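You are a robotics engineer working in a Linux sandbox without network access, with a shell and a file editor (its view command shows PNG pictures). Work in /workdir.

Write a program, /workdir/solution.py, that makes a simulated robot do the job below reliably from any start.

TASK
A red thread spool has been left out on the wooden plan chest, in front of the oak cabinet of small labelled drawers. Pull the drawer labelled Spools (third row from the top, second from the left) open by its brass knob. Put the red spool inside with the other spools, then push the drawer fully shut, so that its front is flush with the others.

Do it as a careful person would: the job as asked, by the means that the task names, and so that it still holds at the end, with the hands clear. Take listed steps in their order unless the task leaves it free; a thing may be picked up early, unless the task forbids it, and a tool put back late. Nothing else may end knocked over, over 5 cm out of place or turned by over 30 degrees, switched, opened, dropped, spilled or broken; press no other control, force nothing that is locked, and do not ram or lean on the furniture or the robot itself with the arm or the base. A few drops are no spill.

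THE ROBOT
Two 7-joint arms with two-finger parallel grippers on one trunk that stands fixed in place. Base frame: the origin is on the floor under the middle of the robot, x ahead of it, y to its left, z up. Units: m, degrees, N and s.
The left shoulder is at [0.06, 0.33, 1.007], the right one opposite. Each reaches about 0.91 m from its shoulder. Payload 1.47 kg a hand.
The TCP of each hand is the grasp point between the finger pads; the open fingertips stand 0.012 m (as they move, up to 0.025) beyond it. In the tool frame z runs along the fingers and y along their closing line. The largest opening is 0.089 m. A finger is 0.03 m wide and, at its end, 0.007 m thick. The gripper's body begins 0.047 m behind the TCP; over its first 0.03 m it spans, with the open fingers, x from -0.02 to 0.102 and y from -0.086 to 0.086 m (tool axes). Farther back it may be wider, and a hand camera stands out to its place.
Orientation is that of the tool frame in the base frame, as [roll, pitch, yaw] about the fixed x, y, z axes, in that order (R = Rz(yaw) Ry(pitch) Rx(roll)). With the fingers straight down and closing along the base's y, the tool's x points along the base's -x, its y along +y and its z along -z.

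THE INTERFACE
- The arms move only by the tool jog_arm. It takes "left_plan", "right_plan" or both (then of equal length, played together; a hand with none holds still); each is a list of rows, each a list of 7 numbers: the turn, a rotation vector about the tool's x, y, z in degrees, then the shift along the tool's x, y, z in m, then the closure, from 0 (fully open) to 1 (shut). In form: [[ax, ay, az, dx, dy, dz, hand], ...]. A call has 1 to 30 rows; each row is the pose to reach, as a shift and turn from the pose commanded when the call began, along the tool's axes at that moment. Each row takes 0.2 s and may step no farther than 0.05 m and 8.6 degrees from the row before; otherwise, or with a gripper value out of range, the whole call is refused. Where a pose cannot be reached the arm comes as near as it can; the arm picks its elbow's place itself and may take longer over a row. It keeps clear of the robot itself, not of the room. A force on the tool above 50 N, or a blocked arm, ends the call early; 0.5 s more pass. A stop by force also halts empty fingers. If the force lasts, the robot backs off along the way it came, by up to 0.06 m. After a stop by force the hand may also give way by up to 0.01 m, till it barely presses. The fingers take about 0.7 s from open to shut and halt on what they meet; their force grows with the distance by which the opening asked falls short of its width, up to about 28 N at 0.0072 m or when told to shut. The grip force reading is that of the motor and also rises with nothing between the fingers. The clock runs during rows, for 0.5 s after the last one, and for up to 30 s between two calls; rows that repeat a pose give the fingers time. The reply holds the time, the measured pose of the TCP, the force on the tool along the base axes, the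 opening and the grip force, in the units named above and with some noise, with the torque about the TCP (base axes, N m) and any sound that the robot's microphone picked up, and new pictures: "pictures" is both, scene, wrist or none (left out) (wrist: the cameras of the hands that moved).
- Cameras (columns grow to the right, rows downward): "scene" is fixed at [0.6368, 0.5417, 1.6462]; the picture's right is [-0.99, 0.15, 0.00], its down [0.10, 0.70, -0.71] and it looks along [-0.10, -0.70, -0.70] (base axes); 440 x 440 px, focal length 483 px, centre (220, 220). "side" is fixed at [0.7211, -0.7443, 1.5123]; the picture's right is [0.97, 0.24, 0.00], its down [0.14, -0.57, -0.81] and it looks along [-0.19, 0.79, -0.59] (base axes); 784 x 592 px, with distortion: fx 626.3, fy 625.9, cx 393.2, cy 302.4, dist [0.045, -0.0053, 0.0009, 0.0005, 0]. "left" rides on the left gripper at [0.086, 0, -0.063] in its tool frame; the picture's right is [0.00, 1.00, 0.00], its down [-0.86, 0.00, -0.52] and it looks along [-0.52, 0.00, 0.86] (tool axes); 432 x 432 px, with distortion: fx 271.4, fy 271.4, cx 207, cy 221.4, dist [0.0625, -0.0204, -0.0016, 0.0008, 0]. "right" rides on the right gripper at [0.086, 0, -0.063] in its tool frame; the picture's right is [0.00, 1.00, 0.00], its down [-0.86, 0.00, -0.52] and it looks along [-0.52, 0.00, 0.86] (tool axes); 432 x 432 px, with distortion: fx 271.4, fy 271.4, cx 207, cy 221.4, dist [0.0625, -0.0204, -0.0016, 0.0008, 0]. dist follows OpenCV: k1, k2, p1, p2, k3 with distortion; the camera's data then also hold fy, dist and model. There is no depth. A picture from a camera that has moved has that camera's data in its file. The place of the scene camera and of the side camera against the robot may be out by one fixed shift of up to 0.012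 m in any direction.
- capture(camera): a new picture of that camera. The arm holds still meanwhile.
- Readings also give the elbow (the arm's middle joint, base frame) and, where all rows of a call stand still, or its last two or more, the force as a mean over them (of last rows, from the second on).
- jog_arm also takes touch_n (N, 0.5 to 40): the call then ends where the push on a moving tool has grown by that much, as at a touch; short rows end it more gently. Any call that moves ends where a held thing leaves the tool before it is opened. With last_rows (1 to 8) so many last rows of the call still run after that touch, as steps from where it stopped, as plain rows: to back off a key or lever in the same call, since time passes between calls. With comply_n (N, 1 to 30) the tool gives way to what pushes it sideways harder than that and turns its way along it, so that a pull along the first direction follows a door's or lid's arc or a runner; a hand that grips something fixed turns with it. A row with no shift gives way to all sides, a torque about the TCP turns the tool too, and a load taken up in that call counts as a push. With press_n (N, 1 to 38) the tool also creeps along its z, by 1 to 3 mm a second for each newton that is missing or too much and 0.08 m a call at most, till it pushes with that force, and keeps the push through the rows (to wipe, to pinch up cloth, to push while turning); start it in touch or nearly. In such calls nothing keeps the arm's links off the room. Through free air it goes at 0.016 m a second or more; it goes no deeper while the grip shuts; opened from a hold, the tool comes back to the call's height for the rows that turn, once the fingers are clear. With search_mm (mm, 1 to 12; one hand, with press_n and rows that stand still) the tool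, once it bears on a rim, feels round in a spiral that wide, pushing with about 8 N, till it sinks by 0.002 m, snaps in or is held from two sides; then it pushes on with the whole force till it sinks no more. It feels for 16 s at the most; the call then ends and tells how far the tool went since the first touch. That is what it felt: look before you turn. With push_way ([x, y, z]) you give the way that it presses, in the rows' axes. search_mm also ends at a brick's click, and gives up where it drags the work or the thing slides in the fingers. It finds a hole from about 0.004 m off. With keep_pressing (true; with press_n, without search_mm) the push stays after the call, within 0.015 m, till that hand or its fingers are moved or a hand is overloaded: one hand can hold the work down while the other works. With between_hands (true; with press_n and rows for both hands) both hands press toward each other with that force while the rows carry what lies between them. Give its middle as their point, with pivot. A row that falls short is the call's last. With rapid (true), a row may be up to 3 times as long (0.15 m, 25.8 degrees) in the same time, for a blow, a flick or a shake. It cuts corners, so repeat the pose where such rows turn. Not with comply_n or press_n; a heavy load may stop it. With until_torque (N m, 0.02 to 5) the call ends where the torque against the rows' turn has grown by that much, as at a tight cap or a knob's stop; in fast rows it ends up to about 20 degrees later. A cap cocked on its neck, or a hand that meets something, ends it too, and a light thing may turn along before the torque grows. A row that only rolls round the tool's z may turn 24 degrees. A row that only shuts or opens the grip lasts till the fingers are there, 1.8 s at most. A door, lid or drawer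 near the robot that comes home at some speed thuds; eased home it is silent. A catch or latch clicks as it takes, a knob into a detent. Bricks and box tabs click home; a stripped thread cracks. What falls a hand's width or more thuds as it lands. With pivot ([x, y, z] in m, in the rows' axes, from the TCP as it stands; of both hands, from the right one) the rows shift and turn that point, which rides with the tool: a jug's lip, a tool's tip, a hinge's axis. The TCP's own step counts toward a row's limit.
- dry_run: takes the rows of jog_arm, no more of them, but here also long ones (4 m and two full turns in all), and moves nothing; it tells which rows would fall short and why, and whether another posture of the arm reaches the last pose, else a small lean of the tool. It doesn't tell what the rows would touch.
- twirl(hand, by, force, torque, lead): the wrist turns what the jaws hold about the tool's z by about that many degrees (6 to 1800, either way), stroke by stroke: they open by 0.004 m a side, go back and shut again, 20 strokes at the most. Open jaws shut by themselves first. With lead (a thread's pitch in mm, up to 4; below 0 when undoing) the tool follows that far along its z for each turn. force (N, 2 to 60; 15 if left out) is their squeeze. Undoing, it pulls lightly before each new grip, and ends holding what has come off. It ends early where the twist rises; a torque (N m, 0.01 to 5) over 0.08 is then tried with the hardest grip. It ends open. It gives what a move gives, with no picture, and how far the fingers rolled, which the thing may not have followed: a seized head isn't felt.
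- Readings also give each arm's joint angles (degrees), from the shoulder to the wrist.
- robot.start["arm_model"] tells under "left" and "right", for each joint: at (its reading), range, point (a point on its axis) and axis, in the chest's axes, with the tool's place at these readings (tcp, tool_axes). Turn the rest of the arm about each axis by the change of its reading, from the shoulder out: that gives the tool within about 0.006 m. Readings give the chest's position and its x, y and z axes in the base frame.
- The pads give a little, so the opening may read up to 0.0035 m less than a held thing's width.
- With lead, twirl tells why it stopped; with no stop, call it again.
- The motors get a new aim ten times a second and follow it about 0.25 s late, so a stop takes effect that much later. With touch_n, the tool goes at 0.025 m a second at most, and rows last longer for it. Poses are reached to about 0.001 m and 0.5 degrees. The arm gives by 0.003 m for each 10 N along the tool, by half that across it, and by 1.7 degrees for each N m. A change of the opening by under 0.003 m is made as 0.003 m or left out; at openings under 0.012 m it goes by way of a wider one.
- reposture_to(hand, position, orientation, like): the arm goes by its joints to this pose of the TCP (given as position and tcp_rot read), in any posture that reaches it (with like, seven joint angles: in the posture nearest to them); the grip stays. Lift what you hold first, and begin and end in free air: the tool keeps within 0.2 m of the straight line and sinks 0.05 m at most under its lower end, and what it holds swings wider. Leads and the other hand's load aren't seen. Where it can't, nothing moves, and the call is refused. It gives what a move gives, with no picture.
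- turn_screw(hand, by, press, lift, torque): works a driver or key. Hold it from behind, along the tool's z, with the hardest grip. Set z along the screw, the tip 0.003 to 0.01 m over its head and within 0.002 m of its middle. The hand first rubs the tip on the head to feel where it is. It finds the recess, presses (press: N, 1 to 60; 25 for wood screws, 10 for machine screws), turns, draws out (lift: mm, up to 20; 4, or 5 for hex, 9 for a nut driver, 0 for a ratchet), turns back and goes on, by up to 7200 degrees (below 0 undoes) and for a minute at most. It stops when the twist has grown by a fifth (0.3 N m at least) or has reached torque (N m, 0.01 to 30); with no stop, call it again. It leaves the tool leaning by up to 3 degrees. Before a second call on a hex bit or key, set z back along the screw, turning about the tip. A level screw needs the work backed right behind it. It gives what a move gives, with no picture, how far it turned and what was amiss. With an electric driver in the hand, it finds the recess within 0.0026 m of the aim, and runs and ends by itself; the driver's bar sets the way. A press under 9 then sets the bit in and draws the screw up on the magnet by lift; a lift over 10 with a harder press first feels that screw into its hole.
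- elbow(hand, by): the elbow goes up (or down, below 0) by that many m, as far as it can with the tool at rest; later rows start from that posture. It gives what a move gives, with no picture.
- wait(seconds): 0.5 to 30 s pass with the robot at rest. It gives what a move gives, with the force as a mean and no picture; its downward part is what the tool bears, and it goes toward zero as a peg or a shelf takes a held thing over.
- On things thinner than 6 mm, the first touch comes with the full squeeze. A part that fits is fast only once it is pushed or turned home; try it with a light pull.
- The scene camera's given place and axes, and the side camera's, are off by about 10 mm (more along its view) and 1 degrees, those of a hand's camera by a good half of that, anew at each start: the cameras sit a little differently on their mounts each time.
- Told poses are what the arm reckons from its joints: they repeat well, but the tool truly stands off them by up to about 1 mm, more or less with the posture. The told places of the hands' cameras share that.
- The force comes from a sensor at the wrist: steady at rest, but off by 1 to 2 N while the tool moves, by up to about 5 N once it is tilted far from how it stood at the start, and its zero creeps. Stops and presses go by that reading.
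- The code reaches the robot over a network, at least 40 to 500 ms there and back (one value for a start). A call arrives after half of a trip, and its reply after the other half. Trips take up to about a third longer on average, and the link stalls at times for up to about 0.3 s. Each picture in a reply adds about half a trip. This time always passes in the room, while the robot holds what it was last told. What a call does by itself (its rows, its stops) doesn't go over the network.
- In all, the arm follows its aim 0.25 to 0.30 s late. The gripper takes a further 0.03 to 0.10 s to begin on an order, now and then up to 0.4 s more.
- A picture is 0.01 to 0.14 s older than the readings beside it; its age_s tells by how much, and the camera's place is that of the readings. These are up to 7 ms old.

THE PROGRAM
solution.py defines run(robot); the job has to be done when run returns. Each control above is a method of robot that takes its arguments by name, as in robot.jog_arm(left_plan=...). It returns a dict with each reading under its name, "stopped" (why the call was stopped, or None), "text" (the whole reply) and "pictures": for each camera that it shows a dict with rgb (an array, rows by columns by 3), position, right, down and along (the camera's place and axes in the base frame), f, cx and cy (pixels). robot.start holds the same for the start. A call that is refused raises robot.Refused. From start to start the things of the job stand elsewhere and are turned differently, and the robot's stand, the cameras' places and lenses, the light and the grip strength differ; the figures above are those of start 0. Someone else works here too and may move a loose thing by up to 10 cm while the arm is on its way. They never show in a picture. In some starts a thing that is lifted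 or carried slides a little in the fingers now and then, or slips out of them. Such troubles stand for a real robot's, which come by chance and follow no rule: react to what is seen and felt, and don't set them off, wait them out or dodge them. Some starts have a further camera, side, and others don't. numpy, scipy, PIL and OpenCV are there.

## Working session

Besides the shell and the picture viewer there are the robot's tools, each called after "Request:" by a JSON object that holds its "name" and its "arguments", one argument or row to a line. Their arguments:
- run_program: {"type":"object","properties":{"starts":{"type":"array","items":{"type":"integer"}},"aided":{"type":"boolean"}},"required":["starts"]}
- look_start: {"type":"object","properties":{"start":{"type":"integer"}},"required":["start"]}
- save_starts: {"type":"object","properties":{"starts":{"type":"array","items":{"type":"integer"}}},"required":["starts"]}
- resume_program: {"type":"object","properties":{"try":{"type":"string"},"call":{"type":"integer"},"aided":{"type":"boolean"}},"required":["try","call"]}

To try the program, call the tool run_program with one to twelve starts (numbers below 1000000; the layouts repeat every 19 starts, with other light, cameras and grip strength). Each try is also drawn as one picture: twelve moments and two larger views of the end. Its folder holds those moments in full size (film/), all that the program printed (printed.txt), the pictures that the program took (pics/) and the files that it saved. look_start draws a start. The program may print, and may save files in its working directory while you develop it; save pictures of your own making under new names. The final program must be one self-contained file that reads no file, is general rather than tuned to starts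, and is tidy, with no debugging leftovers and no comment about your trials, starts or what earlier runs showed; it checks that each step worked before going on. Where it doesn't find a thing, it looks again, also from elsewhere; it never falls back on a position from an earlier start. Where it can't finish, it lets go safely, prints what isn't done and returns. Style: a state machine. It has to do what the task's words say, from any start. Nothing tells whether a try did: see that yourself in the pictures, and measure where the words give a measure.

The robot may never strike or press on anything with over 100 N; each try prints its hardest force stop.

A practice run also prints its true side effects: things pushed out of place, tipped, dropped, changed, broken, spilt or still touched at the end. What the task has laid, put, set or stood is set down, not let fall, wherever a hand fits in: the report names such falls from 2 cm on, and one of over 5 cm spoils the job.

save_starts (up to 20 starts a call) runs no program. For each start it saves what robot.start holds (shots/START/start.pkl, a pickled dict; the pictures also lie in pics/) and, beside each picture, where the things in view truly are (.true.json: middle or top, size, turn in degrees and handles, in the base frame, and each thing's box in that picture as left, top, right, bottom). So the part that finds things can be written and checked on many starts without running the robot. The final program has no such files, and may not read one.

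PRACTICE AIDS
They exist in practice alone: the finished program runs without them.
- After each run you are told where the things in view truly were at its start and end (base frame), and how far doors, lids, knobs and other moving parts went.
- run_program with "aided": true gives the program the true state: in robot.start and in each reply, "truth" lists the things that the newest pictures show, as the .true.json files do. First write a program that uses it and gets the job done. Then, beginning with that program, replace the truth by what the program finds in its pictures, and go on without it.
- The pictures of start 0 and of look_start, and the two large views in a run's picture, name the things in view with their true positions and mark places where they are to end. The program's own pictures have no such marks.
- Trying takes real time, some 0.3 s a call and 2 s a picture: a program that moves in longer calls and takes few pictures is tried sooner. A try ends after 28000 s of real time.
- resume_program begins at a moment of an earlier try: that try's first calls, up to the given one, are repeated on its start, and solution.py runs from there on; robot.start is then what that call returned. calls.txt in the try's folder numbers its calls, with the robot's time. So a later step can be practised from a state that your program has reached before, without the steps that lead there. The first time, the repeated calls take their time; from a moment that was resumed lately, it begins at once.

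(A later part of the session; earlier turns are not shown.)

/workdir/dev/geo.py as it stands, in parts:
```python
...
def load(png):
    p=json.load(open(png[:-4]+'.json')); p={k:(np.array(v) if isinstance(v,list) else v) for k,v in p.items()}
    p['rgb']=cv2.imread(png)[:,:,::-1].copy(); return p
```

```bash
cd /workdir && sed -n 800,1200p dev/master.py
```

```text
            try:
                state = state()
            except (Trouble, self.robot.Refused) as trouble:
                print(f'{name}: {trouble}'[:130])
                note(trouble)
                state = self.recover(state)
        if not self.spool_inside:
            print('Not done: the red spool was not seen to be in the Spools drawer.')
        if self.opening >= FLUSH:
            print('Not done: the Spools drawer is not fully shut.')
        if self.spool_inside and self.opening < FLUSH:
            print('Done: the red spool is in the Spools drawer, and the drawer is shut.')

    def give_up(self, state):
        """Leave the drawer shut, if that can be done."""
        self.making_room = False
        return self.shut_drawer if self.opening >= FLUSH and state != self.shut_drawer else None

    def recover(self, state):
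        """Let go safely, get clear, and choose where to go on."""
        if state == self.carry:
            self.spool = Spool(self.hand.pose.position, UP)
            self.lost_at = self.plan.drop.spool.centre
        try:
            if self.holding():
                self.put_back()
            for hand in (self.left, self.right):
                if hand.closure == 1 and hand.gap > 0.005:
                    hand.grip(hand.gap + RELEASE_PLAY)
                hand.withdraw()
        except (Trouble, self.robot.Refused) as trouble:
            print(f'while getting clear: {trouble}')
        was_high = any(pose.position[2] > FLOOR for pose in self.trail)
        self.plan, self.trail = None, []
        if state in (self.choose_grasp, self.pick_up, self.carry):
            return self.check_drawer if was_high else self.search_table
        if state == self.take_again:
            self.lost_at = None
            return self.check_drawer
        return state

    # The cabinet and its drawer.

    def survey(self):
        hands = (self.right, self.left)
        for hand in hands:
            self.cabinet.add(View(self.robot.start['pictures'][hand.name], hand.mount, hand.frame))
        for ahead, inward, lean in ((0.36, 0.10, 47), (0.28, 0.02, 50), (0.32, 0.18, 40), (0.30, -0.10, 55)):
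            for hand in hands:
                position = hand.shoulder + [ahead, -inward * hand.side, 0.19]
                hand.posture = None
                hand.travel(hand.frame.from_base(position, tool_axes(lean, 0, camera_on_top=False)), 'survey')
                self.cabinet.add(hand.look())
            if self.cabinet.locate():
                return self.calibrate
        raise Trouble('the grid of labels was not seen whole')

    def calibrate(self):
        """With the camera turned over and nearer to the labels, its mount and the cabinet come out exactly."""
        self.right.park()
        self.left.travel(self.facing_drawer(FULL_OPENING), 'level')
        self.cabinet.add(self.left.look())
        self.left.move(self.facing_drawer(0.0))
        view = self.left.look()
        self.cabinet.add(view)
        self.cabinet.refine()
        self.shut_reading = measure_opening(view) or 0.0
        f = self.cabinet.frame
        note('cab', f.origin.round(4), round(math.degrees(f.yaw), 2), self.cabinet.pitch.round(4), 'shut', round(self.shut_reading, 4))
        note(self.cabinet.mounts.round(4).tolist(), [len(l) for _, l in self.cabinet.sightings])
        return self.open_drawer

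    @staticmethod
    def facing_drawer(opening):
        return Pose(np.array([-opening - 0.15, 0, TRAVEL_HEIGHT * min(1, 0.1 + opening / 0.15)]), tool_axes(80, 0))

    @staticmethod
    def at_knob(opening, short_by):
        return Pose(np.array([KNOB_TIP - opening - short_by, 0, KNOB_HEIGHT + 0.003]), tool_axes(80, 0))

    def face_drawer(self):
        """Bring the left hand in front of the drawer and measure how far that is open."""
        hand = self.left
        self.right.park()
        if hand.posture != 'level':
            hand.withdraw()
            hand.travel(Pose(np.array([-0.32, 0, 0.15]), tool_axes(30, -15)), 'down')
            hand.travel(self.facing_drawer(FULL_OPENING), 'level')
        hand.grip(FULL_GAP)
        for stand_off in (0.0, 0.03, 0.07):
            hand.move(shifted(self.facing_drawer(self.opening), stand_off * (0.5 * UP - INWARD)))
            seen = measure_opening(hand.look())
            if seen is not None:
                self.opening = seen - self.shut_reading
                note('opening', self.opening)
                return
        raise Trouble('the Spools label is not to be seen')

    def open_drawer(self):
        hand = self.left
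        self.face_drawer()
        if self.opening > FULL_OPENING - 0.004:
            return self.inspect_drawer
        hand.grip(0.045)
        hand.move(self.at_knob(self.opening, 0.045), settle=0.0015)
        hand.move(self.at_knob(self.opening, 0.005), SLOW, touch=8)
        hand.grip(0.0)
        if abs(hand.gap - 2 * KNOB_RADIUS) > 0.004:
            raise Trouble('the fingers missed the knob')
        start = hand.pose
        hand.jog(self.at_knob(FULL_OPENING, 0.005), SLOW, touch=40)
        self.opening += start.position[0] - hand.pose.position[0]
        hand.grip(0.045)
        hand.move(self.at_knob(self.opening, 0.06), STEADY)
        return self.open_drawer

    def look_into_drawer(self):
        """Yields pictures of the open drawer from one place after another."""
        hand = self.left
        self.use(hand)
        if hand.posture != 'down':
            hand.travel(Pose(np.array([-0.30, 0, 0.155]), tool_axes(30, -20)), 'down')
        hand.grip(FULL_GAP)
        for x, y, azimuth in ((-0.17, 0.0, -20), (-0.16, -0.03, -25), (-0.14, 0.01, -45)):
            hand.move(Pose(np.array([x, y, TRAVEL_HEIGHT - 0.015]), tool_axes(35, azimuth)))
            yield hand.look()

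    def inspect_drawer(self):
        """Note where the other spools stand; two pictures have to agree on how many there are."""
        self.drawer_views, counts = [], []
        for view in self.look_into_drawer():
            self.tops = find_tops(view, self.opening)
            note('tops', len(self.tops), find_tops.all)
            self.drawer_views.append(view)
            if self.tops and len(self.tops) in counts:
                return self.search_table
            counts.append(len(self.tops))
        raise Trouble('the spools in the drawer were not made out')

    def check_drawer(self):
        """The red spool is inside if there is one more top, or new red where it lies on its side."""
        self.spool_inside = False
        for before, view in zip(self.drawer_views, self.look_into_drawer()):
            note('tops', len(find_tops(view, self.opening)), find_tops.all, 'red', red_gain(before, view, self.opening))
            tops = find_tops(view, self.opening)
            if len(tops) > len(self.tops) and self.lost_at is not None:
                tops.sort(key=lambda top: np.linalg.norm(top - self.lost_at))
                self.plan = plan_reseat(self.left, tops[0], self.opening, tops[1:])
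            if len(tops) > len(self.tops) or red_gain(before, view, self.opening) > 0.3:
                self.spool_inside = True
                return self.take_again if self.plan else self.shut_drawer
            if len(tops) == len(self.tops):
                self.tops = tops
        return self.search_table

    def shut_drawer(self):
        hand = self.left
        self.face_drawer()
        if self.opening < FLUSH:
            hand.move(self.facing_drawer(0.1))
            return self.search_table if self.making_room else None
        hand.grip(0.0)
        hand.move(self.at_knob(self.opening, 0.05), settle=0.002)
        push = 14 if self.opening > 0.012 else 30
        if self.opening > 0.012:
            hand.jog(self.at_knob(0.010, tip_length(0)), SLOW, touch=40)
        hand.jog(self.at_knob(-0.015, tip_length(0)), CREEP, touch=push)
        self.opening = max(FLUSH, KNOB_TIP - tip_length(0) - hand.pose.position[0])
        hand.move(self.at_knob(self.opening, 0.07), STEADY)
        return self.shut_drawer

    # The spool.

    def use(self, hand):
        """Get the other hand out of the way, and this one up to travel height."""
        (self.right if hand is self.left else self.left).park()
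        hand.withdraw()
        self.hand = hand

    def search_table(self):
        spots = [(self.right, np.array([-0.13, y])) for y in (-0.3, -0.15, -0.55)]
        spots += [(self.left, np.array([-0.15, y])) for y in (-0.2, 0.12)]
        if self.spool is not None:
            spots.insert(0, (self.hand, self.spool.centre[:2]))
        for hand, spot in spots:
            self.use(hand)
            hand.grip(FULL_GAP)
            azimuth = hand.azimuth_to(spot)
            back = min(0.23, np.linalg.norm(hand.from_shoulder(np.append(spot, 0))[:2]) - 0.46)
            hand.travel(Pose(np.append(spot, TRAVEL_HEIGHT) - back * heading(azimuth), tool_axes(37, azimuth)), 'down')
            self.spool = find_spool(hand.look(), self.opening)
            note('seen', self.spool, find_spool.score)
            if self.spool is not None:
                self.vain_searches = 0
                return self.choose_grasp
        print('The red spool is not to be seen on the table.')
        self.vain_searches += 1
        if self.vain_searches >= 2:
            return self.give_up(self.search_table)
        return self.check_drawer if self.opening >= FLUSH else self.search_table

    def plans(self):
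        """Only the left hand reaches into the drawer; a spool that it cannot take well is first moved over to it."""
        if not self.making_room:
            drops = {}
            for grasp in table_grasps(self.left, self.spool, self.opening, (30, 25), [EASY_FIT], 12):
                if grasp.width < SPOOL_LENGTH:
                    if grasp.lean not in drops:
                        drops[grasp.lean] = find_gap(self.left, grasp, self.opening, self.tops)
                    if drops[grasp.lean] is not None:
                        yield plan_put_in(self.left, grasp, drops[grasp.lean], self.opening)
        for leans, fits in (((25, 30, 20, 35, 10, 0, 55, 62), [EASY_FIT]), ((55, 62, 30), ALL_FITS)):
            grasps = [(hand, grasp) for hand in (self.right, self.left)
                      for grasp in table_grasps(hand, self.spool, self.opening, leans, fits, 24)]
            for most_askew, (hand, grasp) in itertools.product((12, 90), grasps):
                plan = plan_handover(hand, self.left, grasp, self.opening, most_askew)
                if plan is not None and not alike(plan.drop.spool, self.spool, 0.01):
                    yield plan

    def choose_grasp(self):
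        self.plan = next(filter(None, self.plans()), None)
        if self.plan is not None:
            self.use(self.plan.hand)
            return self.pick_up
        print('No hand can take the spool where it is.')
        if self.making_room:
            return self.give_up(self.choose_grasp)
        self.making_room = True
        return self.shut_drawer

    def pick_up(self):
        """Look at the spool twice more on the way down, since it may have been moved."""
        hand, grasp = self.hand, self.plan.grasp
        note(grasp, table_room(hand, grasp, self.opening))
        hand.travel(way_in(grasp_pose(grasp))[0], 'down' if grasp.lean < FORWARD_LEAN else 'forward')
        hand.grip(grasp.width + EASY_FIT.play)
        planned = self.spool
        for stage in (1, 2):
            hand.move(way_in(grasp_pose(grasp))[stage], settle=0.003)
            seen = find_spool(hand.look(), self.opening, grasp.spool)
            note('seen', seen, find_spool.score)
            if seen is None:
                return self.search_table
            self.spool = seen
            if not alike(seen, planned, 0.005):
                return self.choose_grasp
            grasp = grasp._replace(spool=grasp.spool._replace(centre=seen.centre))
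        return self.take(grasp, -0.045 * grasp_pose(grasp).axes[:, 2])

    def take_again(self):
        """The spool has fallen into the drawer: take it, so as to set it down in its place."""
        self.hand.move(shifted(over_walls(self.plan.grasp), 0.02 * UP))
        return self.take(self.plan.grasp, DROP_HEIGHT * UP)

    def take(self, grasp, stand_off):
        hand, pose = self.hand, grasp_pose(grasp)
        hand.grip(grasp.width + grasp.fit.play)
        if grasp.fit != EASY_FIT:
            hand.move(shifted(pose, stand_off), STEADY, settle=0.001)
        self.trail = [pose]
        hand.move(pose, SLOW if grasp.fit == EASY_FIT else 2 * CREEP, touch=5, settle=0.0015)
        hand.grip(0.0)
        if not self.holding():
            raise Trouble('the fingers did not get the spool')
        print(hand.name[0], 'took', grasp.spool.centre.round(3), 'up' if grasp.spool.axis[2] else 'LYING', 'az', round(grasp.azimuth), 'lean', grasp.lean, tuple(grasp.fit))  # DBG
        return self.carry

    def holding(self):
        return self.plan is not None and self.hand.closure == 1 and -0.006 < self.hand.gap - self.plan.grasp.width < 0.004

    def check_hold(self):
        if not self.holding():
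            raise Trouble('the spool has slipped out of the fingers')

    def carry(self):
        hand, _, route, drop = self.plan
        for pose in route:
            if np.linalg.norm(pose.position - hand.pose.position) > 0.003 or pose is route[-1]:
                self.trail.append(pose)
                hand.move(pose, STEADY, settle=0.0012 if pose is route[-1] else 0.004)
                self.check_hold()
                hand.look()
        rest = grasp_pose(drop)
        above = self.lower(rest)
        note('above', above)
        self.check_hold()
        if above > 0.017:
            raise Trouble('something is in the way under the spool')
        hand.grip(drop.width + RELEASE_PLAY)
        if drop.spool.centre[2] > FLOOR:
            hand.move(route[-1], SLOW, touch=6)
            hand.move(over_walls(drop), STEADY)
            hand.move(shifted(over_walls(drop), 0.04 * UP - 0.04 * INWARD))
            self.plan, self.trail, self.lost_at = None, [], None
            return self.check_drawer
        hand.grip(drop.width + drop.fit.play)
        self.plan, self.trail, self.spool = None, [], drop.spool
        self.use(self.left)
        if self.making_room:
            self.making_room = False
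            return self.open_drawer
        return self.search_table

    def lower(self, rest):
        """Go down until the spool bears on something; gives how far above the resting pose that is."""
        hand = self.hand
        if hand.pose.position[2] > rest.position[2] + 0.02:
            hand.jog(shifted(rest, 0.015 * UP), 3 * CREEP, touch=3.5)
        for touch in (2.5, 3.5, 4.5):
            before = hand.pose.position[2]
            hand.jog(shifted(rest, -0.005 * UP), CREEP, touch=touch)
            above = hand.pose.position[2] - rest.position[2]
            if above < 0.002 or before - hand.pose.position[2] < 0.002 or not self.holding():
                break
        return above

    def put_back(self):
        """Take the spool back the way it came, as far as the table, and set it down there."""
        hand, table_pose = self.hand, self.trail[0]
        for pose in reversed(self.trail[1:-1]):
            hand.jog(pose, STEADY)
            if pose.position[2] < FLOOR:
                break
        position, axes = hand.pose
        self.lower(Pose(np.append(position[:2], table_pose.position[2]), axes))
        hand.grip(self.plan.grasp.width + RELEASE_PLAY)


def run(robot):
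    np.set_printoptions(precision=4, suppress=True, linewidth=200, legacy='1.25')
    try:
        Job(robot).run()
    finally:
        open('log.txt', 'w').write('\n'.join(LOG))
```

```bash
cd /workdir && cat dev/inj_set.py; cat dev/lg.sh; ls tries 2>/dev/null | head; ls; cat dev/kin.py
```

```text
# ---- practice harness: stages awkward places and drops
import os, re
def run(robot):
    np.set_printoptions(precision=4, suppress=True, linewidth=200, legacy='1.25')
    n = int((re.findall(r'start(\d+)', os.getcwd()) or [0])[-1])
    k = n % 10
    drops = {5: (-2, 0.9, 5), 6: (-2, 1.0, 6), 7: (-1, 0.6, -6), 8: (-3, 0.5, 12), 9: (-2, 0.65, 5)}
    done = []
    class J(Job):
        def fetch(self, hand, leans, fits, width, aim):
            for _ in range(4):
                self.search_table()
                grasp = [g for g in table_grasps(hand, self.spool, 0, leans, fits, 24) if g.width == width][0]
                self.plan = Plan(hand, grasp, [], grasp); self.use(hand)
                if self.pick_up() == self.carry:
                    return grasp._replace(spool=grasp.spool._replace(centre=self.spool.centre))
        def relocate(self, hand, spot, azimuth=None, leans=(25, 30, 35), fits=[EASY_FIT], width=0.028, lay=False):
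            grasp = self.fetch(hand, leans, fits, width, spot)
            azimuth = hand.azimuth_to(np.array(spot)) if azimuth is None else azimuth
            drop = carried(grasp, np.array(spot), azimuth, TABLE)
            route = [shifted(grasp_pose(g), 0.008 * UP) for g in (grasp, drop)]
            if spot[0] > -0.05:
                route = [route[0], shifted(route[1], -0.05 * INWARD), shifted(route[1], -0.005 * UP)]
            self.plan = Plan(hand, grasp, route, drop)
            if not lay:
                return Job.carry(self)
            hand.move(route[0], STEADY); hand.move(Pose(route[1].position - 0.012 * UP * 0 + 0.006 * UP, tool_axes(-25, azimuth)), STEADY)
            hand.grip(0.05); hand.move(Pose(hand.pose.position + 0.06 * UP, tool_axes(0, azimuth)))
            hand.move(Pose(hand.pose.position + 0.08 * UP - 0.05 * INWARD, tool_axes(20, 0)))
            self.plan, self.trail, self.spool = None, [], drop.spool
        def calibrate(self):
            following = Job.calibrate(self)
            R, L = self.right, self.left
            if k in (0, 1):
                self.relocate(R, (-0.15, -0.2))
                self.relocate(L, [(-0.12, -0.03), (-0.11, 0.07)][k])
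            if k in (2, 3):
                self.relocate(R, (-0.17, -0.25), 85, lay=True)
                self.relocate([R, L][k - 2], [(-0.014, -0.31), (-0.014, -0.02)][k - 2], 0, (62,), [Fit(-0.007, 0.012)], 0.036)
            print('staged'); self.spool = None; self.hand = R
            return following
        def inspect_drawer(self):
            following = Job.inspect_drawer(self)
            if k == 4 and not done:
                done.append(1); self.tops = [t + 0.02 * INWARD for t in self.tops]
            return following
        def carry(self):
            hand, _, route, drop = self.plan
            if done or k not in drops or drop.spool.centre[2] < FLOOR:
                return Job.carry(self)
            done.append(1); leg, share, tilt = drops[k]
            for pose in route[:leg]:
                self.trail.append(pose); hand.move(pose, STEADY)
            self.trail.append(route[leg])
            path = list(along_path([route[leg - 1], route[leg]], 0.002))
            p = path[int(share * (len(path) - 1))]
            hand.move(Pose(p.position, p.axes @ Rotation.from_euler('y', tilt, degrees=True).as_matrix()), STEADY)
            hand.grip(0.034); hand.grip(0.0)
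            self.check_hold()
            return Job.carry(self)
    def spy(self):
        reply = self.robot.capture(camera=self.name)
        for t in reply.get('truth') or []:
            if 'thread' in str(t.get('name', '')):
                note('truth', self.frame.from_base(np.array(t['centre']), np.eye(3)).position, 'yaw', t.get('yaw'), 'tilt', t.get('tilt'))
        return View(reply['pictures'][self.name], self.mount, self.frame)
    Hand.look = spy
    try:
        J(robot).run()
    finally:
        open('log.txt', 'w').write('\n'.join(LOG))
#!/bin/bash
# lg.sh run from to [width]
awk -v a=$2 -v b=$3 '!/^#/{t=$1+0} t>=a && t<=b' runs/$1/log.txt | sed -E 's/ \[-?1[0-9]{2}\.[0-9], / [/; s/Spool\(centre=array//; s/, axis=array//; s/Grasp\(spool=//; s/F\[[^]]*\] //; s/([0-9]\.[0-9]{3})[0-9]+/\1/g; s/ +/ /g; s/\[\(0.*\)\]//' | cut -c1-${4:-130}
dev
pics
runs
shots
solution.py
start0
import numpy as np, math
from scipy.spatial.transform import Rotation as Rot
np.set_printoptions(precision=3, suppress=True, linewidth=200)

def rotm(a, t):
    K = np.array([[0, -a[2], a[1]], [a[2], 0, -a[0]], [-a[1], a[0], 0]])
    return np.eye(3) + math.sin(t) * K + (1 - math.cos(t)) * K @ K

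class Arm:
    def __init__(s, start, hand):
        m = start['arm_model'][hand]
        C = np.array(start['chest axes']).T; c = np.array(start['chest position'])
        s.q0 = np.radians(m['at']); s.lim = np.radians(m['range'])
        s.pts = np.array(m['point']) @ C.T + c
        s.ax = np.array(m['axis']) @ C.T; s.ax /= np.linalg.norm(s.ax, axis=1)[:, None]
        s.tcp = C @ m['tcp'] + c
        s.R = Rot.from_matrix(C @ np.array(m['tool_axes']).T).as_matrix()
    def fk(s, q):
        R = np.eye(3); t = np.zeros(3); P = []; A = []
        for i in range(7):
            P.append(R @ s.pts[i] + t); A.append(R @ s.ax[i])
            Q = rotm(s.ax[i], q[i] - s.q0[i])
            t = t + R @ (s.pts[i] - Q @ s.pts[i]); R = R @ Q
        return R @ s.tcp + t, R @ s.R, np.array(P), np.array(A)
    def ik(s, p, R, q, pref=None, it=60):
        q = np.array(q, float)
        for k in range(it):
            pp, RR, P, A = s.fk(q)
            e = np.r_[p - pp, 0.3 * Rot.from_matrix(R @ RR.T).as_rotvec()]
            J = np.vstack([np.cross(A, pp - P).T, 0.3 * A.T])
            Ji = J.T @ np.linalg.inv(J @ J.T + 1e-4 * np.eye(6))
            dq = Ji @ e
            if pref is not None and k < it - 10:
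                dq += (np.eye(7) - Ji @ J) @ (0.2 * (pref - q) * np.array([0, 0, 1, 0, 0, 0, 0]))
            elif np.linalg.norm(e) < 1e-4: break
            n = np.abs(dq).max()
            q = np.clip(q + dq * min(1, 0.3 / max(n, 1e-9)), s.lim[:, 0] + 0.03, s.lim[:, 1] - 0.03)
        return q, np.linalg.norm(e)

def tool(tilt, yaw=0.0, roll=0.0):
    R0 = np.diag([-1.0, 1.0, -1.0])
    return Rot.from_euler('z', yaw, degrees=True).as_matrix() @ Rot.from_euler('y', -tilt, degrees=True).as_matrix() @ R0 @ Rot.from_euler('z', roll, degrees=True).as_matrix()
```

```bash
cd /workdir && dev/lg.sh 011_start304 60 220 200 | grep -v truth | head -70
```

```text
60.1 jog right [-0.286 -0.338 0.1 ] [-25.1, 7.5] g0.088 q[ 1 -17 6 131 3 41 -2] ez1.30 
61.7 grip right [-0.286 -0.338 0.1 ] [-25.2, 7.5] g0.058 q[ 1 -17 6 131 3 41 -2] ez1.30 
63.7 jog right [-0.236 -0.331 -0.075 ] [-24.8, 7.5] g0.058 q[ 1 8 6 136 -3 12 2] ez1.29 
# seen ([-0.129, -0.317, -0.185 ])([0., 0., 1.])) 0.940
65.5 jog right [-0.154 -0.321 -0.124] [-24.8, 7.5] g0.058 q[ 3 27 4 117 -6 11 4] ez1.24 
# seen ([-0.068, -0.333, -0.185 ])([0., 0., 1.])) 0.933
# choose_grasp
68.4 jog right [-0.173 -0.323 -0.083] [-24.8, 7.5] g0.058 q[ 2 19 5 122 -5 15 4] ez1.27 
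69.8 jog right [-0.255 -0.333 -0.035] [-24.9, 7.5] g0.058 q[ 0 0 7 138 0 18 0] ez1.30 
71.6 jog right [-0.306 -0.340 0.100] [-24.8, 7.5] g0.058 q[ 1 -21 6 134 3 42 -3] ez1.30 
# pick_up
# ([-0.068, -0.333, -0.185 ])([0., 0., 1.])), azimuth=5.522, lean=55, width=0.028, fit=Fit(depth=0.004, play=0.03)) 0.036
74.6 rep right [-0.274 -0.353 0.099 ] [-80.1, 4.5] g0.058 q[105 -55 -79 158 26 -72 -63] ez1.19 
75.6 jog right [-0.275 -0.353 0.101] [-79.7, 6.5] g0.058 q[105 -54 -78 158 28 -71 -63] ez1.19 
77.8 jog right [-0.224 -0.348 -0.113] [-55.2, 5.3] g0.058 q[ 128 -63 -109 141 30 -63 -68] ez1.13 
# seen ([-0.063, -0.335, -0.185 ])([0., 0., 1.])) 0.960
# choose_grasp
80.5 jog right [-0.261 -0.352 -0.088] [-55.2, 5.3] g0.058 q[ 122 -58 -103 150 34 -65 -66] ez1.15 
82.1 jog right [-0.365 -0.361 -0.056] [-55.2, 5.2] g0.058 q[107 -56 -87 170 40 -72 -62] ez1.18 
84.0 jog right [-0.399 -0.364 0.049] [-71.8, 5.3] g0.058 q[103 -76 -66 177 43 -90 -76] ez1.10 SHORT
84.8 jog right [-0.398 -0.364 0.049] [-71.7, 5.3] g0.058 q[103 -76 -67 177 43 -90 -76] ez1.10 SHORT
# the right hand does not reach its aim
85.6 jog right [-0.398 -0.364 0.049] [-71.7, 5.3] g0.058 q[103 -76 -67 177 43 -90 -76] ez1.10 SHORT
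86.4 jog right [-0.398 -0.364 0.049] [-71.7, 5.3] g0.058 q[103 -76 -67 177 43 -90 -76] ez1.10 SHORT
87.2 jog right [-0.398 -0.364 0.049] [-71.7, 5.3] g0.058 q[103 -76 -67 177 43 -90 -76] ez1.10 SHORT
88.0 jog right [-0.398 -0.364 0.049] [-71.7, 5.3] g0.058 q[103 -76 -67 177 43 -90 -76] ez1.10 SHORT
# search_table
88.8 jog right [-0.398 -0.364 0.049] [-71.7, 5.3] g0.058 q[103 -76 -67 177 43 -90 -76] ez1.10 SHORT
89.7 jog right [-0.398 -0.364 0.049] [-71.7, 5.3] g0.058 q[103 -76 -67 177 43 -90 -76] ez1.10 SHORT
90.5 jog right [-0.398 -0.364 0.049] [-71.7, 5.3] g0.058 q[103 -76 -67 177 43 -90 -76] ez1.10 SHORT
91.3 jog right [-0.398 -0.364 0.049] [-71.7, 5.3] g0.058 q[103 -76 -67 177 43 -90 -76] ez1.10 SHORT
# the right hand does not reach its aim
92.1 jog right [-0.398 -0.364 0.049] [-71.7, 5.3] g0.058 q[103 -76 -67 177 43 -90 -76] ez1.10 SHORT
92.9 jog right [-0.398 -0.364 0.049] [-71.7, 5.3] g0.058 q[103 -76 -67 177 43 -90 -76] ez1.10 SHORT
93.7 jog right [-0.398 -0.364 0.049] [-71.7, 5.3] g0.058 q[103 -76 -67 177 43 -90 -76] ez1.10 SHORT
94.5 jog right [-0.398 -0.364 0.049] [-71.7, 5.3] g0.058 q[103 -76 -67 177 43 -90 -76] ez1.10 SHORT
# search_table
95.3 jog right [-0.398 -0.364 0.049] [-71.7, 5.3] g0.058 q[103 -76 -67 177 43 -90 -76] ez1.10 SHORT
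96.1 jog right [-0.398 -0.364 0.049] [-71.7, 5.3] g0.058 q[103 -76 -67 177 43 -90 -76] ez1.10 SHORT
96.9 jog right [-0.398 -0.364 0.049] [-71.7, 5.3] g0.058 q[103 -76 -67 177 43 -90 -76] ez1.10 SHORT
97.7 jog right [-0.398 -0.364 0.049] [-71.7, 5.3] g0.058 q[103 -76 -67 177 43 -90 -76] ez1.10 SHORT
# the right hand does not reach its aim
98.5 jog right [-0.398 -0.364 0.049] [-71.7, 5.3] g0.058 q[103 -76 -67 177 43 -90 -76] ez1.10 SHORT
99.3 jog right [-0.398 -0.364 0.049] [-71.7, 5.3] g0.058 q[103 -76 -67 177 43 -90 -76] ez1.10 SHORT
100.2 jog right [-0.398 -0.364 0.049] [-71.7, 5.3] g0.058 q[103 -76 -67 177 43 -90 -76] ez1.10 SHORT
101.0 jog right [-0.398 -0.364 0.049] [-71.7, 5.3] g0.058 q[103 -76 -67 177 43 -90 -76] ez1.10 SHORT
# search_table
101.8 jog right [-0.398 -0.364 0.049] [-71.7, 5.3] g0.058 q[103 -76 -67 177 43 -90 -76] ez1.10 SHORT
102.6 jog right [-0.398 -0.364 0.049] [-71.7, 5.3] g0.058 q[103 -76 -67 177 43 -90 -76] ez1.10 SHORT
103.4 jog right [-0.398 -0.364 0.049] [-71.7, 5.3] g0.058 q[103 -76 -67 177 43 -90 -76] ez1.10 SHORT
104.2 jog right [-0.398 -0.364 0.049] [-71.7, 5.3] g0.058 q[103 -76 -67 177 43 -90 -76] ez1.10 SHORT
# the right hand does not reach its aim
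105.0 jog right [-0.398 -0.364 0.049] [-71.7, 5.3] g0.058 q[103 -76 -67 177 43 -90 -76] ez1.10 SHORT
105.8 jog right [-0.398 -0.364 0.049] [-71.7, 5.3] g0.058 q[103 -76 -67 177 43 -90 -76] ez1.10 SHORT
106.6 jog right [-0.398 -0.364 0.049] [-71.7, 5.3] g0.058 q[103 -76 -67 177 43 -90 -76] ez1.10 SHORT
107.4 jog right [-0.398 -0.364 0.049] [-71.7, 5.3] g0.058 q[103 -76 -67 177 43 -90 -76] ez1.10 SHORT
# search_table
108.2 jog right [-0.398 -0.364 0.049] [-71.7, 5.3] g0.058 q[103 -76 -67 177 43 -90 -76] ez1.10 SHORT
109.0 jog right [-0.398 -0.364 0.049] [-71.7, 5.3] g0.058 q[103 -76 -67 177 43 -90 -76] ez1.10 SHORT
109.8 jog right [-0.398 -0.364 0.049] [-71.7, 5.3] g0.058 q[103 -76 -67 177 43 -90 -76] ez1.10 SHORT
110.7 jog right [-0.398 -0.364 0.049] [-71.7, 5.3] g0.058 q[103 -76 -67 177 43 -90 -76] ez1.10 SHORT
# the right hand does not reach its aim
111.5 jog right [-0.398 -0.364 0.049] [-71.7, 5.3] g0.058 q[103 -76 -67 177 43 -90 -76] ez1.10 SHORT
112.3 jog right [-0.398 -0.364 0.049] [-71.7, 5.3] g0.058 q[103 -76 -67 177 43 -90 -76] ez1.10 SHORT
113.1 jog right [-0.398 -0.364 0.049] [-71.7, 5.3] g0.058 q[103 -76 -67 177 43 -90 -76] ez1.10 SHORT
113.9 jog right [-0.398 -0.364 0.049] [-71.7, 5.3] g0.058 q[103 -76 -67 177 43 -90 -76] ez1.10 SHORT
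# search_table
114.7 jog right [-0.398 -0.364 0.049] [-71.7, 5.3] g0.058 q[103 -76 -67 177 43 -90 -76] ez1.10 SHORT
115.5 jog right [-0.398 -0.364 0.049] [-71.7, 5.3] g0.058 q[103 -76 -67 177 43 -90 -76] ez1.10 SHORT
116.3 jog right [-0.398 -0.364 0.049] [-71.7, 5.3] g0.058 q[103 -76 -67 177 43 -90 -76] ez1.10 SHORT
```

```bash
cd /workdir && python3 - <<'E'
import pickle, numpy as np
np.set_printoptions(precision=3, suppress=True, linewidth=200)
import glob
print(sorted(glob.glob('shots/*'))[:40])
s=pickle.load(open('shots/0/start.pkl','rb'))
for h in ('left','right'):
    m=s['arm_model'][h]
    for k,v in m.items(): print(h,k,np.array(v).tolist())
E
cat dev/off5.py; cat dev/off6.py; grep -n "way there\|Refused\|refus" runs/011_*/printed.txt | head -20
```

```text
['shots/0', 'shots/1', 'shots/10', 'shots/11', 'shots/12', 'shots/13', 'shots/14', 'shots/15', 'shots/16', 'shots/17', 'shots/18', 'shots/19', 'shots/2', 'shots/3', 'shots/4', 'shots/5', 'shots/6', 'shots/7', 'shots/8', 'shots/9']
left at [66.69, -26.97, -25.3, 101.28, -11.48, 103.15, -138.81]
left range [[-175.0, 175.0], [-116.0, 118.0], [-175.0, 175.0], [-3.0, 181.0], [-175.0, 175.0], [-95.0, 178.0], [-175.0, 175.0]]
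left point [[0.06, 0.33, 0.0], [0.06, 0.33, 0.0], [0.0074, 0.452, 0.2611], [0.0448, 0.4221, 0.2827], [0.2928, 0.2254, 0.4346], [0.2928, 0.2254, 0.4346], [0.3501, 0.1753, 0.3376]]
left axis [[0.0, 0.0, -1.0], [0.9183, 0.3958, 0.0], [0.1795, -0.4165, -0.8912], [0.6796, 0.7076, -0.1938], [-0.7327, 0.6413, -0.2278], [0.6586, 0.7525, 0.0], [-0.0003, 0.0002, 1.0]]
left slides [False, False, False, False, False, False, False]
left tcp [0.3501, 0.1753, 0.1878]
left tool_axes [[-1.0, 0.0002, -0.0003], [0.0002, 1.0, -0.0002], [0.0003, -0.0002, -1.0]]
right at [65.7, -26.88, -24.71, 100.11, -11.13, 104.32, -139.33]
right range [[-175.0, 175.0], [-116.0, 118.0], [-175.0, 175.0], [-3.0, 181.0], [-175.0, 175.0], [-95.0, 178.0], [-175.0, 175.0]]
right point [[0.06, -0.33, 0.0], [0.06, -0.33, 0.0], [0.0055, -0.4507, 0.2614], [0.043, -0.421, 0.2829], [0.2906, -0.2289, 0.4414], [0.2906, -0.2289, 0.4414], [0.3482, -0.1793, 0.3445]]
right axis [[0.0, 0.0, 1.0], [-0.9114, 0.4116, 0.0], [-0.1861, -0.412, 0.892], [-0.6745, 0.7137, 0.189], [0.736, 0.63, 0.2478], [-0.6506, 0.7594, 0.002], [-0.0009, 0.0019, -1.0]]
right slides [False, False, False, False, False, False, False]
right tcp [0.3481, -0.179, 0.1947]
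right tool_axes [[-1.0, 0.0014, 0.0009], [0.0014, 1.0, 0.0019], [-0.0009, 0.0019, -1.0]]
from off3 import *
import off3
def full(j):
    t=time.time(); p=next(filter(None,j.plans()),None)
    if p is None: return 'NONE'
    d=f"{p.hand.name[0]}{'IN' if p.drop.spool.centre[2]>FLOOR else 'ho'} l{p.grasp.lean} t{p.grasp.azimuth-p.hand.azimuth_to(p.grasp.spool.centre):.0f} w{p.grasp.width*1000:.0f}"
    if 'IN' in d: d+=f" via{p.route[-4].position[:2]}"
    return d+f" {time.time()-t:.1f}s"
if __name__=='__main__':
  for K in [(0.854,0.123),(0.854,0.173),(0.804,0.073),(0.804,0.173)]:
    j=job(K); print(K)
    for xy in [(-0.15,-0.225),(-0.143,-0.218),(-0.085,-0.323),(-0.166,-0.323),(-0.04,-0.31),(-0.02,-0.40),(-0.03,-0.24),(-0.26,-0.35),(-0.12,-0.15),(-0.12,-0.10),(-0.12,-0.05),(-0.12,0.14)]:
        j.spool=Spool(np.array([*xy,TABLE+0.018]),UP); print('  ',xy,full(j))
from off5 import *
import multiprocessing as mp
def one(a):
    K,x,y,ang=a
    j=job(K); j.spool=Spool(np.array([x,y,TABLE+(0.018 if ang is None else 0.014)]),UP if ang is None else heading(ang))
    t=time.time(); p=next(filter(None,j.plans()),None); room=''
    if p is None:
        j.opening=0; j.making_room=True; p=next(filter(None,j.plans()),None); room='SHUT '
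    d='NONE' if p is None else f"{room}{p.hand.name[0]}{'IN' if p.drop.spool.centre[2]>FLOOR else 'ho'} l{p.grasp.lean} t{p.grasp.azimuth-p.hand.azimuth_to(p.grasp.spool.centre):.0f} w{p.grasp.width*1000:.0f} {tuple(p.grasp.fit)}"
    return a,d,time.time()-t
if __name__=='__main__':
    rng=np.random.default_rng(int(sys.argv[1])); Ks=[(0.854,0.123),(0.854,0.173),(0.804,0.073),(0.804,0.123),(0.804,0.173)]
    A=[((0.804,0.073),-0.0312,-0.2706,18),((0.804,0.073),-0.015,-0.29,96)]
    for i in range(int(sys.argv[2])):
        ang=None if rng.random()<0.15 else (rng.uniform(0,180) if rng.random()<0.6 else rng.normal(90,8))
        ext=0.014 if ang is None else 0.018*abs(math.cos(math.radians(ang)))+0.014*abs(math.sin(math.radians(ang)))
        x=0.001-ext-(rng.exponential(0.012) if sys.argv[3]=='near' else rng.uniform(0.03,0.26))
        A.append((Ks[i%5],round(x,3),round(rng.uniform(-0.5,0.12),3),None if ang is None else round(ang)))
    with mp.Pool(2) as P: R=P.map(one,A)
    print(R[0][1],'|',R[1][1]); print(Counter((d.split(' t')[0]) for _,d,_ in R), 'max time',max(t for *_,t in R))
    print([a[1:] for a,d,_ in R if d=='NONE'])
runs/011_start301/printed.txt:5:choose_grasp: it found no way there; nothing moved
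runs/011_start303/printed.txt:2:calibrate: it found no way there; nothing moved
```

```bash
cd /workdir && grep -c . runs/011_start301/log.txt; dev/lg.sh 011_start301 130 330 170 | grep -v truth | head -110
```

```text
682
131.2 jog left [-0.177 -0.000 -0.037] [-80.1, -1.6] g0.021 q[ 34 47 -4 113 34 -62 -9] ez1.17 
134.6 jog left [-0.238 -0.000 -0.037] [-80.1, -0.1] g0.021 q[ 36 42 -2 126 36 -69 -6] ez1.19 
137.0 grip left [-0.238 -0.000 -0.037] [-80.1, 0.0] g0.045 q[ 36 42 -2 126 36 -69 -6] ez1.19 
138.8 jog left [-0.294 0.001 -0.040] [-79.8, 0.6] g0.045 q[ 38 39 1 135 40 -76 -4] ez1.20 
# open_drawer
140.4 grip left [-0.294 0.001 -0.040] [-79.8, 0.6] g0.088 q[ 38 39 1 135 40 -76 -4] ez1.20 
142.2 jog left [-0.357 0.000 0.099] [-79.8, 0.5] g0.088 q[ 44 8 6 147 56 -65 -22] ez1.29 
# opening 0.206
# inspect_drawer
145.2 rep left [-0.299 0.000 0.155] [-30.2, -20.3] g0.088 q[ 12 -8 9 116 0 42 1] ez1.30 
146.2 jog left [-0.299 0.000 0.154] [-29.8, -19.6] g0.088 q[ 12 -7 9 115 0 42 2] ez1.30 
148.0 jog left [-0.169 0. 0.084] [-34.8, -20.0] g0.088 q[ 11 16 8 101 -2 28 -1] ez1.27 
# tops 8 
149.4 jog left [-0.160 -0.030 0.085] [-34.9, -25.3] g0.088 q[11 20 10 96 0 30 -6] ez1.26 
# tops 8 
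# search_table
153.1 jog left [-0.473 0.257 0.173 ] [-25.3, 0.0] g0.088 q[ -7 -46 -3 140 2 62 -10] ez1.25 
154.5 grip right [-0.472 -0.502 0.175 ] [-25.2, -0.1] g0.088 q[ -2 -47 -6 139 -2 62 -6] ez1.25 
156.5 jog right [-0.354 -0.35 0.099] [-36.8, 12.6] g0.088 q[ 8 -25 5 144 4 24 -2] ez1.29 
# seen None 0
158.3 jog right [-0.341 -0.243 0.100] [-37.3, 24.2] g0.088 q[ 15 -16 8 137 6 22 -5] ez1.30 
# seen None 0
160.9 jog right [-0.357 -0.518 0.099] [-37.0, -8.4] g0.088 q[ -6 -27 -2 146 -2 24 2] ez1.29 
# seen None 0.435
163.0 jog right [-0.472 -0.503 0.176] [-25.2, 0.2] g0.088 q[ -3 -46 -5 139 -1 62 -8] ez1.25 
166.1 jog left [-0.345 -0.079 0.100] [-36.9, -31.6] g0.088 q[ 11 -10 20 130 8 22 -6] ez1.30 
# seen None 0
168.5 jog left [-0.357 0.147 0.100] [-37.0, -7.1] g0.088 q[ 0 -28 8 146 8 24 -5] ez1.29 
# seen ([-0.108, 0.068, -0.185 ])([0., 0., 1.])) 0.966
# choose_grasp
# shut_drawer
173.2 jog left [-0.320 -0.000 0.149] [-30.2, -15.0] g0.088 q[ 1 -12 22 120 0 41 8] ez1.30 
176.1 rep left [-0.357 -0.000 0.1 ] [-79.9, 1.2] g0.088 q[ 40 8 9 147 56 -65 -22] ez1.29 
177.1 jog left [-0.357 0.000 0.099] [-80.2, -2.2] g0.088 q[ 40 8 9 147 56 -66 -22] ez1.29 
178.1 jog left [-0.356 -0. 0.1 ] [-79.9, 1.9] g0.088 q[ 40 8 9 146 57 -65 -22] ez1.29 
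# opening 0.206
180.4 grip left [-0.356 -0. 0.1 ] [-79.9, 1.9] g0.0 q[ 40 8 9 146 57 -65 -22] ez1.29 
182.2 jog left [-0.282 -0.000 -0.038] [-80.1, -0.1] g0.0 q[ 39 39 -1 134 38 -74 -4] ez1.20 
188.8 jog left [-0.135 0. -0.039 ] [-80.1, -0.2] g0.0 q[ 33 51 -7 104 33 -56 -8] ez1.15 
192.6 jog left [-0.060 -0.000 -0.038] [-80.1, -1.3] g0.0 q[ 32 61 -10 83 36 -45 -13] ez1.10 
196.7 jog left [-0.050 -0.000 -0.038] [-79.7, -0.5] g0.0 q[ 31 63 -11 80 37 -43 -13] ez1.10 stopped in row 17 (left hand): the force on the tool changed by as much as was
198.3 jog left [-0.097 0.000 -0.038] [-80.2, 0.9] g0.0 q[ 32 56 -8 95 33 -51 -10] ez1.13 
# shut_drawer
200.1 grip left [-0.097 0.001 -0.038] [-80.2, 0.8] g0.088 q[ 32 56 -8 95 33 -51 -10] ez1.13 
201.5 jog left [-0.151 0.000 0.011] [-79.6, -0.8] g0.088 q[ 35 42 -7 111 35 -54 -12] ez1.19 
# opening 0.000
203.2 jog left [-0.250 -0. 0.075] [-80.2, 1.0] g0.088 q[ 41 22 -5 131 44 -58 -17] ez1.26 
# search_table
204.8 jog left [-0.294 0. 0.083] [-80.3, 1.1] g0.088 q[ 44 17 -3 138 48 -62 -18] ez1.27 
206.4 jog left [-0.409 -0.000 0.092] [-80.3, 1.0] g0.088 q[ 52 5 6 153 63 -70 -20] ez1.29 
207.6 jog left [-0.459 -0.000 0.100] [-79.9, -0.4] g0.088 q[ 57 0 11 157 73 -72 -22] ez1.30 
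210.2 rep left [-0.334 0.113 0.099] [-37.2, -11.1] g0.088 q[-14 -23 25 141 22 24 -16] ez1.30 
211.2 jog left [-0.334 0.112 0.1 ] [-36.7, -10.9] g0.088 q[-14 -23 25 140 22 25 -16] ez1.29 
# seen ([-0.108, 0.068, -0.185 ])([0., 0., 1.])) 0.961
# choose_grasp
214.3 jog left [-0.472 0.257 0.175] [-25.0, 0.0] g0.088 q[-21 -46 6 138 13 64 -19] ez1.25 
# pick_up
# ([-0.108, 0.068, -0.185 ])([0., 0., 1.])), azimuth=36.588, lean=55, width=0.028, fit=Fit(depth=0.004, play=0.03)) 0.063
217.4 rep right [-0.275 -0.054 0.100] [-79.9, 37.6] g0.088 q[-13 43 68 122 19 -52 -50] ez1.21 
218.3 jog right [-0.274 -0.054 0.100] [-80.1, 35.2] g0.088 q[-13 43 68 122 19 -52 -50] ez1.21 
220.0 grip right [-0.274 -0.054 0.1 ] [-80.1, 35.2] g0.057 q[-13 43 68 122 19 -52 -50] ez1.21 
222.2 jog right [-0.235 -0.024 -0.113] [-55.1, 36.5] g0.057 q[ 10 56 45 100 39 -36 -64] ez1.14 
# seen ([-0.101, 0.071, -0.185 ])([0., 0., 1.])) 0.979
# choose_grasp
224.8 jog right [-0.263 -0.047 -0.088] [-55.1, 36.5] g0.057 q[ 4 50 50 112 39 -38 -61] ez1.17 
226.4 jog right [-0.349 -0.108 -0.056] [-55.1, 36.6] g0.057 q[-14 38 64 137 36 -46 -52] ez1.22 
228.2 jog right [-0.389 -0.139 0.100] [-79.9, 34.6] g0.057 q[-41 32 90 153 19 -62 -39] ez1.26 
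231.5 rep right [-0.472 -0.503 0.176 ] [-25.1, -0.1] g0.057 q[-19 -46 5 139 11 63 -17] ez1.25 
232.5 jog right [-0.472 -0.502 0.174] [-25.1, 0.0] g0.057 q[-19 -46 5 139 11 63 -17] ez1.25 
# pick_up
# ([-0.101, 0.071, -0.185 ])([0., 0., 1.])), azimuth=-10.738, lean=25, width=0.028, fit=Fit(depth=0.004, play=0.03)) 0.037
234.9 jog left [-0.256 0.099 0.099] [-25.2, -10.7] g0.088 q[-18 -1 29 115 0 41 0] ez1.30 
236.5 grip left [-0.256 0.100 0.099] [-25.2, -10.7] g0.057 q[-18 -1 29 115 0 41 0] ez1.30 
238.5 jog left [-0.208 0.092 -0.074] [-25.0, -11.2] g0.057 q[-12 23 22 116 -23 19 16] ez1.26 
# seen ([-0.109, 0.069, -0.185 ])([0., 0., 1.])) 0.955
# choose_grasp
241.1 jog left [-0.227 0.095 -0.034] [-25.0, -11.2] g0.057 q[-16 16 27 119 -16 22 11] ez1.28 
242.5 jog left [-0.308 0.111 0.015] [-25.1, -11.1] g0.057 q[-21 -6 32 134 7 26 -6] ez1.30 
244.0 jog left [-0.356 0.120 0.100] [-24.8, -11.3] g0.057 q[-17 -23 25 134 15 43 -12] ez1.30 
245.9 jog left [-0.473 0.257 0.175] [-25.1, 0.4] g0.057 q[-23 -46 7 138 14 64 -20] ez1.25 
# pick_up
# ([-0.109, 0.069, -0.185 ])([0., 0., 1.])), azimuth=36.671, lean=55, width=0.028, fit=Fit(depth=0.004, play=0.03)) 0.065
249.0 rep right [-0.275 -0.054 0.100] [-79.8, 37.7] g0.057 q[-13 43 68 122 19 -52 -50] ez1.21 
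250.4 jog right [-0.275 -0.054 0.099] [-80.2, 35.3] g0.057 q[-12 43 67 122 19 -53 -50] ez1.21 
252.6 jog right [-0.235 -0.023 -0.112] [-55.0, 37.1] g0.057 q[ 10 56 45 101 40 -35 -64] ez1.14 
# seen ([-0.100, 0.071, -0.185 ])([0., 0., 1.])) 0.978
# choose_grasp
255.2 jog right [-0.265 -0.046 -0.087] [-54.9, 37.1] g0.057 q[ 4 50 50 112 39 -38 -61] ez1.17 
256.8 jog right [-0.349 -0.108 -0.055] [-54.9, 37.2] g0.057 q[-14 38 64 137 35 -44 -52] ez1.23 
258.8 jog right [-0.389 -0.139 0.100] [-79.9, 36.0] g0.057 q[-41 33 90 153 18 -62 -40] ez1.25 
262.0 rep right [-0.473 -0.503 0.175] [-25.3, 0.0] g0.057 q[-19 -46 5 139 11 63 -17] ez1.25 
263.0 jog right [-0.472 -0.503 0.175] [-24.9, -0.2] g0.057 q[-18 -46 5 138 11 64 -17] ez1.25 
# pick_up
# ([-0.100, 0.071, -0.185 ])([0., 0., 1.])), azimuth=-10.691, lean=25, width=0.028, fit=Fit(depth=0.004, play=0.03)) 0.036
265.4 jog left [-0.256 0.099 0.098] [-24.6, -10.9] g0.057 q[-19 0 30 114 0 42 0] ez1.30 
267.4 jog left [-0.206 0.092 -0.074] [-25.2, -10.7] g0.057 q[-13 24 24 116 -24 19 17] ez1.26 
# seen ([-0.109, 0.069, -0.185 ])([0., 0., 1.])) 0.957
# choose_grasp
269.9 jog left [-0.226 0.095 -0.034] [-25.2, -10.7] g0.057 q[-17 16 28 119 -17 22 12] ez1.28 
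271.3 jog left [-0.307 0.111 0.016] [-25.2, -10.7] g0.057 q[-23 -6 33 134 8 26 -6] ez1.30 
272.7 jog left [-0.356 0.120 0.100] [-25.2, -10.7] g0.057 q[-19 -23 26 134 17 42 -12] ez1.29 
274.9 jog left [-0.473 0.256 0.174] [-24.9, 0.0] g0.057 q[-24 -47 8 138 14 64 -20] ez1.25 
# pick_up
# ([-0.109, 0.069, -0.185 ])([0., 0., 1.])), azimuth=36.673, lean=55, width=0.028, fit=Fit(depth=0.004, play=0.03)) 0.065
277.9 rep right [-0.275 -0.053 0.1 ] [-80.1, 36.4] g0.057 q[-13 43 68 122 19 -52 -50] ez1.21 
278.9 jog right [-0.276 -0.054 0.1 ] [-80.1, 36.7] g0.057 q[-13 43 68 122 19 -53 -50] ez1.21 
281.2 jog right [-0.235 -0.024 -0.113] [-54.8, 36.6] g0.057 q[ 10 56 45 101 39 -35 -63] ez1.14 
# seen ([-0.101, 0.071, -0.185 ])([0., 0., 1.])) 0.979
# choose_grasp
283.8 jog right [-0.265 -0.046 -0.088] [-54.8, 36.7] g0.057 q[ 3 50 50 112 39 -38 -62] ez1.17 
```

```bash
cd /workdir && grep -n -B6 -A8 "no way there" runs/011_start301/log.txt | grep -v truth | cut -c1-190; echo; tail -8 runs/011_start303/log.txt | cut -c1-190; cat runs/011_start301/printed.txt | cut -c1-150 | head -20
```

```text
662-# seen Spool(centre=array([-0.1011,  0.0709, -0.185 ]), axis=array([0., 0., 1.])) 0.9781457185745239
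663-# choose_grasp
664-740.0 jog right [-0.265  -0.047  -0.0879] [179.3, -55.0, 37.4] F[-0.1, -1.0, -0.1] g0.0576 q[  3  50  50 112  39 -38 -62] ez1.17  
665-741.8 jog right [-0.3488 -0.1102 -0.0571] [179.3, -54.9, 37.5] F[0.3, -1.2, -0.8] g0.0576 q[-14  38  64 138  35 -45 -52] ez1.22  
666-743.8 jog right [-0.3875 -0.1396  0.1006] [-178.6, -79.8, 35.6] F[0.1, -1.1, -0.1] g0.0576 q[-42  33  90 153  18 -61 -40] ez1.25  
667:# it found no way there; nothing moved
668-# search_table
669-745.2 grip right [-0.3876 -0.1394  0.1006] [-178.6, -79.8, 35.6] F[0.2, -1.1, -0.1] g0.0885 q[-42  33  90 153  18 -61 -40] ez1.25  
670-747.9 rep right [-0.2864 -0.0655  0.1001] [-179.7, -37.1, 36.2] F[-0.3, -1.5, -0.5] g0.0885 q[ 34  11   2 108   0  25   0] ez1.29  
671-748.9 jog right [-0.2863 -0.0657  0.1   ] [179.7, -36.9, 36.6] F[-0.6, -1.3, -0.6] g0.0885 q[ 34  11   2 107  -1  25   1] ez1.29  
673-# seen Spool(centre=array([-0.1034,  0.0724, -0.185 ]), axis=array([0., 0., 1.])) 0.9645349979400635
674-# choose_grasp
675-753.3 jog right [-0.473  -0.5038  0.1756] [-179.7, -25.0, -0.2] F[-0.3, -1.0, -0.3] g0.0885 q[ 13 -48 -16 138 -13  64   3] ez1.24  

# [[-0.0019, -0.0041, -0.0034, -0.008, 0.0117, 0.0106], [0.0023, 0.0024, -0.0119, -0.0012, 0.0033, 0.0008]] [5, 10, 17, 14, 11, 4, 11, 4]
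74.2 jog left [-0.1945 -0.0001  0.017 ] [-177.6, -79.8, -1.9] F[0.4, 0.2, -0.2] g0.0887 q[ 31  29  -3 135  31 -65  -7] ez1.24  
75.8 jog left [-0.3079  0.0004  0.0267] [-177.4, -79.8, -2.1] F[-0.1, 0.5, 0.0] g0.0887 q[ 37  18   2 154  41 -75  -6] ez1.27  
77.2 jog left [-0.3591  0.0001  0.1   ] [178.8, -79.9, 1.7] F[0.1, 0.2, -0.3] g0.0887 q[ 43  -3   8 161  56 -66 -18] ez1.30  
79.9 rep left [-0.3673 -0.1167  0.1005] [180.0, -36.8, -34.4] F[0.2, 0.3, -0.2] g0.0887 q[  9 -24  25 141  22  25 -16] ez1.29  
80.9 jog left [-0.3682 -0.1158  0.0991] [179.9, -37.3, -34.4] F[-0.3, 0.2, 0.0] g0.0887 q[ 10 -24  25 142  23  24 -16] ez1.29  
# truth [-0.1758 -0.248  -0.1894] yaw 4.0 tilt 90
# seen Spool(centre=array([-0.1741, -0.2491, -0.189 ]), axis=array([-0.0523,  0.9986,  0.    ])) 0.9567720293998718
r took [-0.117 -0.389 -0.185] up az 5 lean 25 (0.004, 0.03)
l took [-0.153 -0.199 -0.185] up az -32 lean 25 (0.004, 0.03)
staged
No hand can take the spool where it is.
choose_grasp: it found no way there; nothing moved
Not done: the red spool was not seen to be in the Spools drawer.
```

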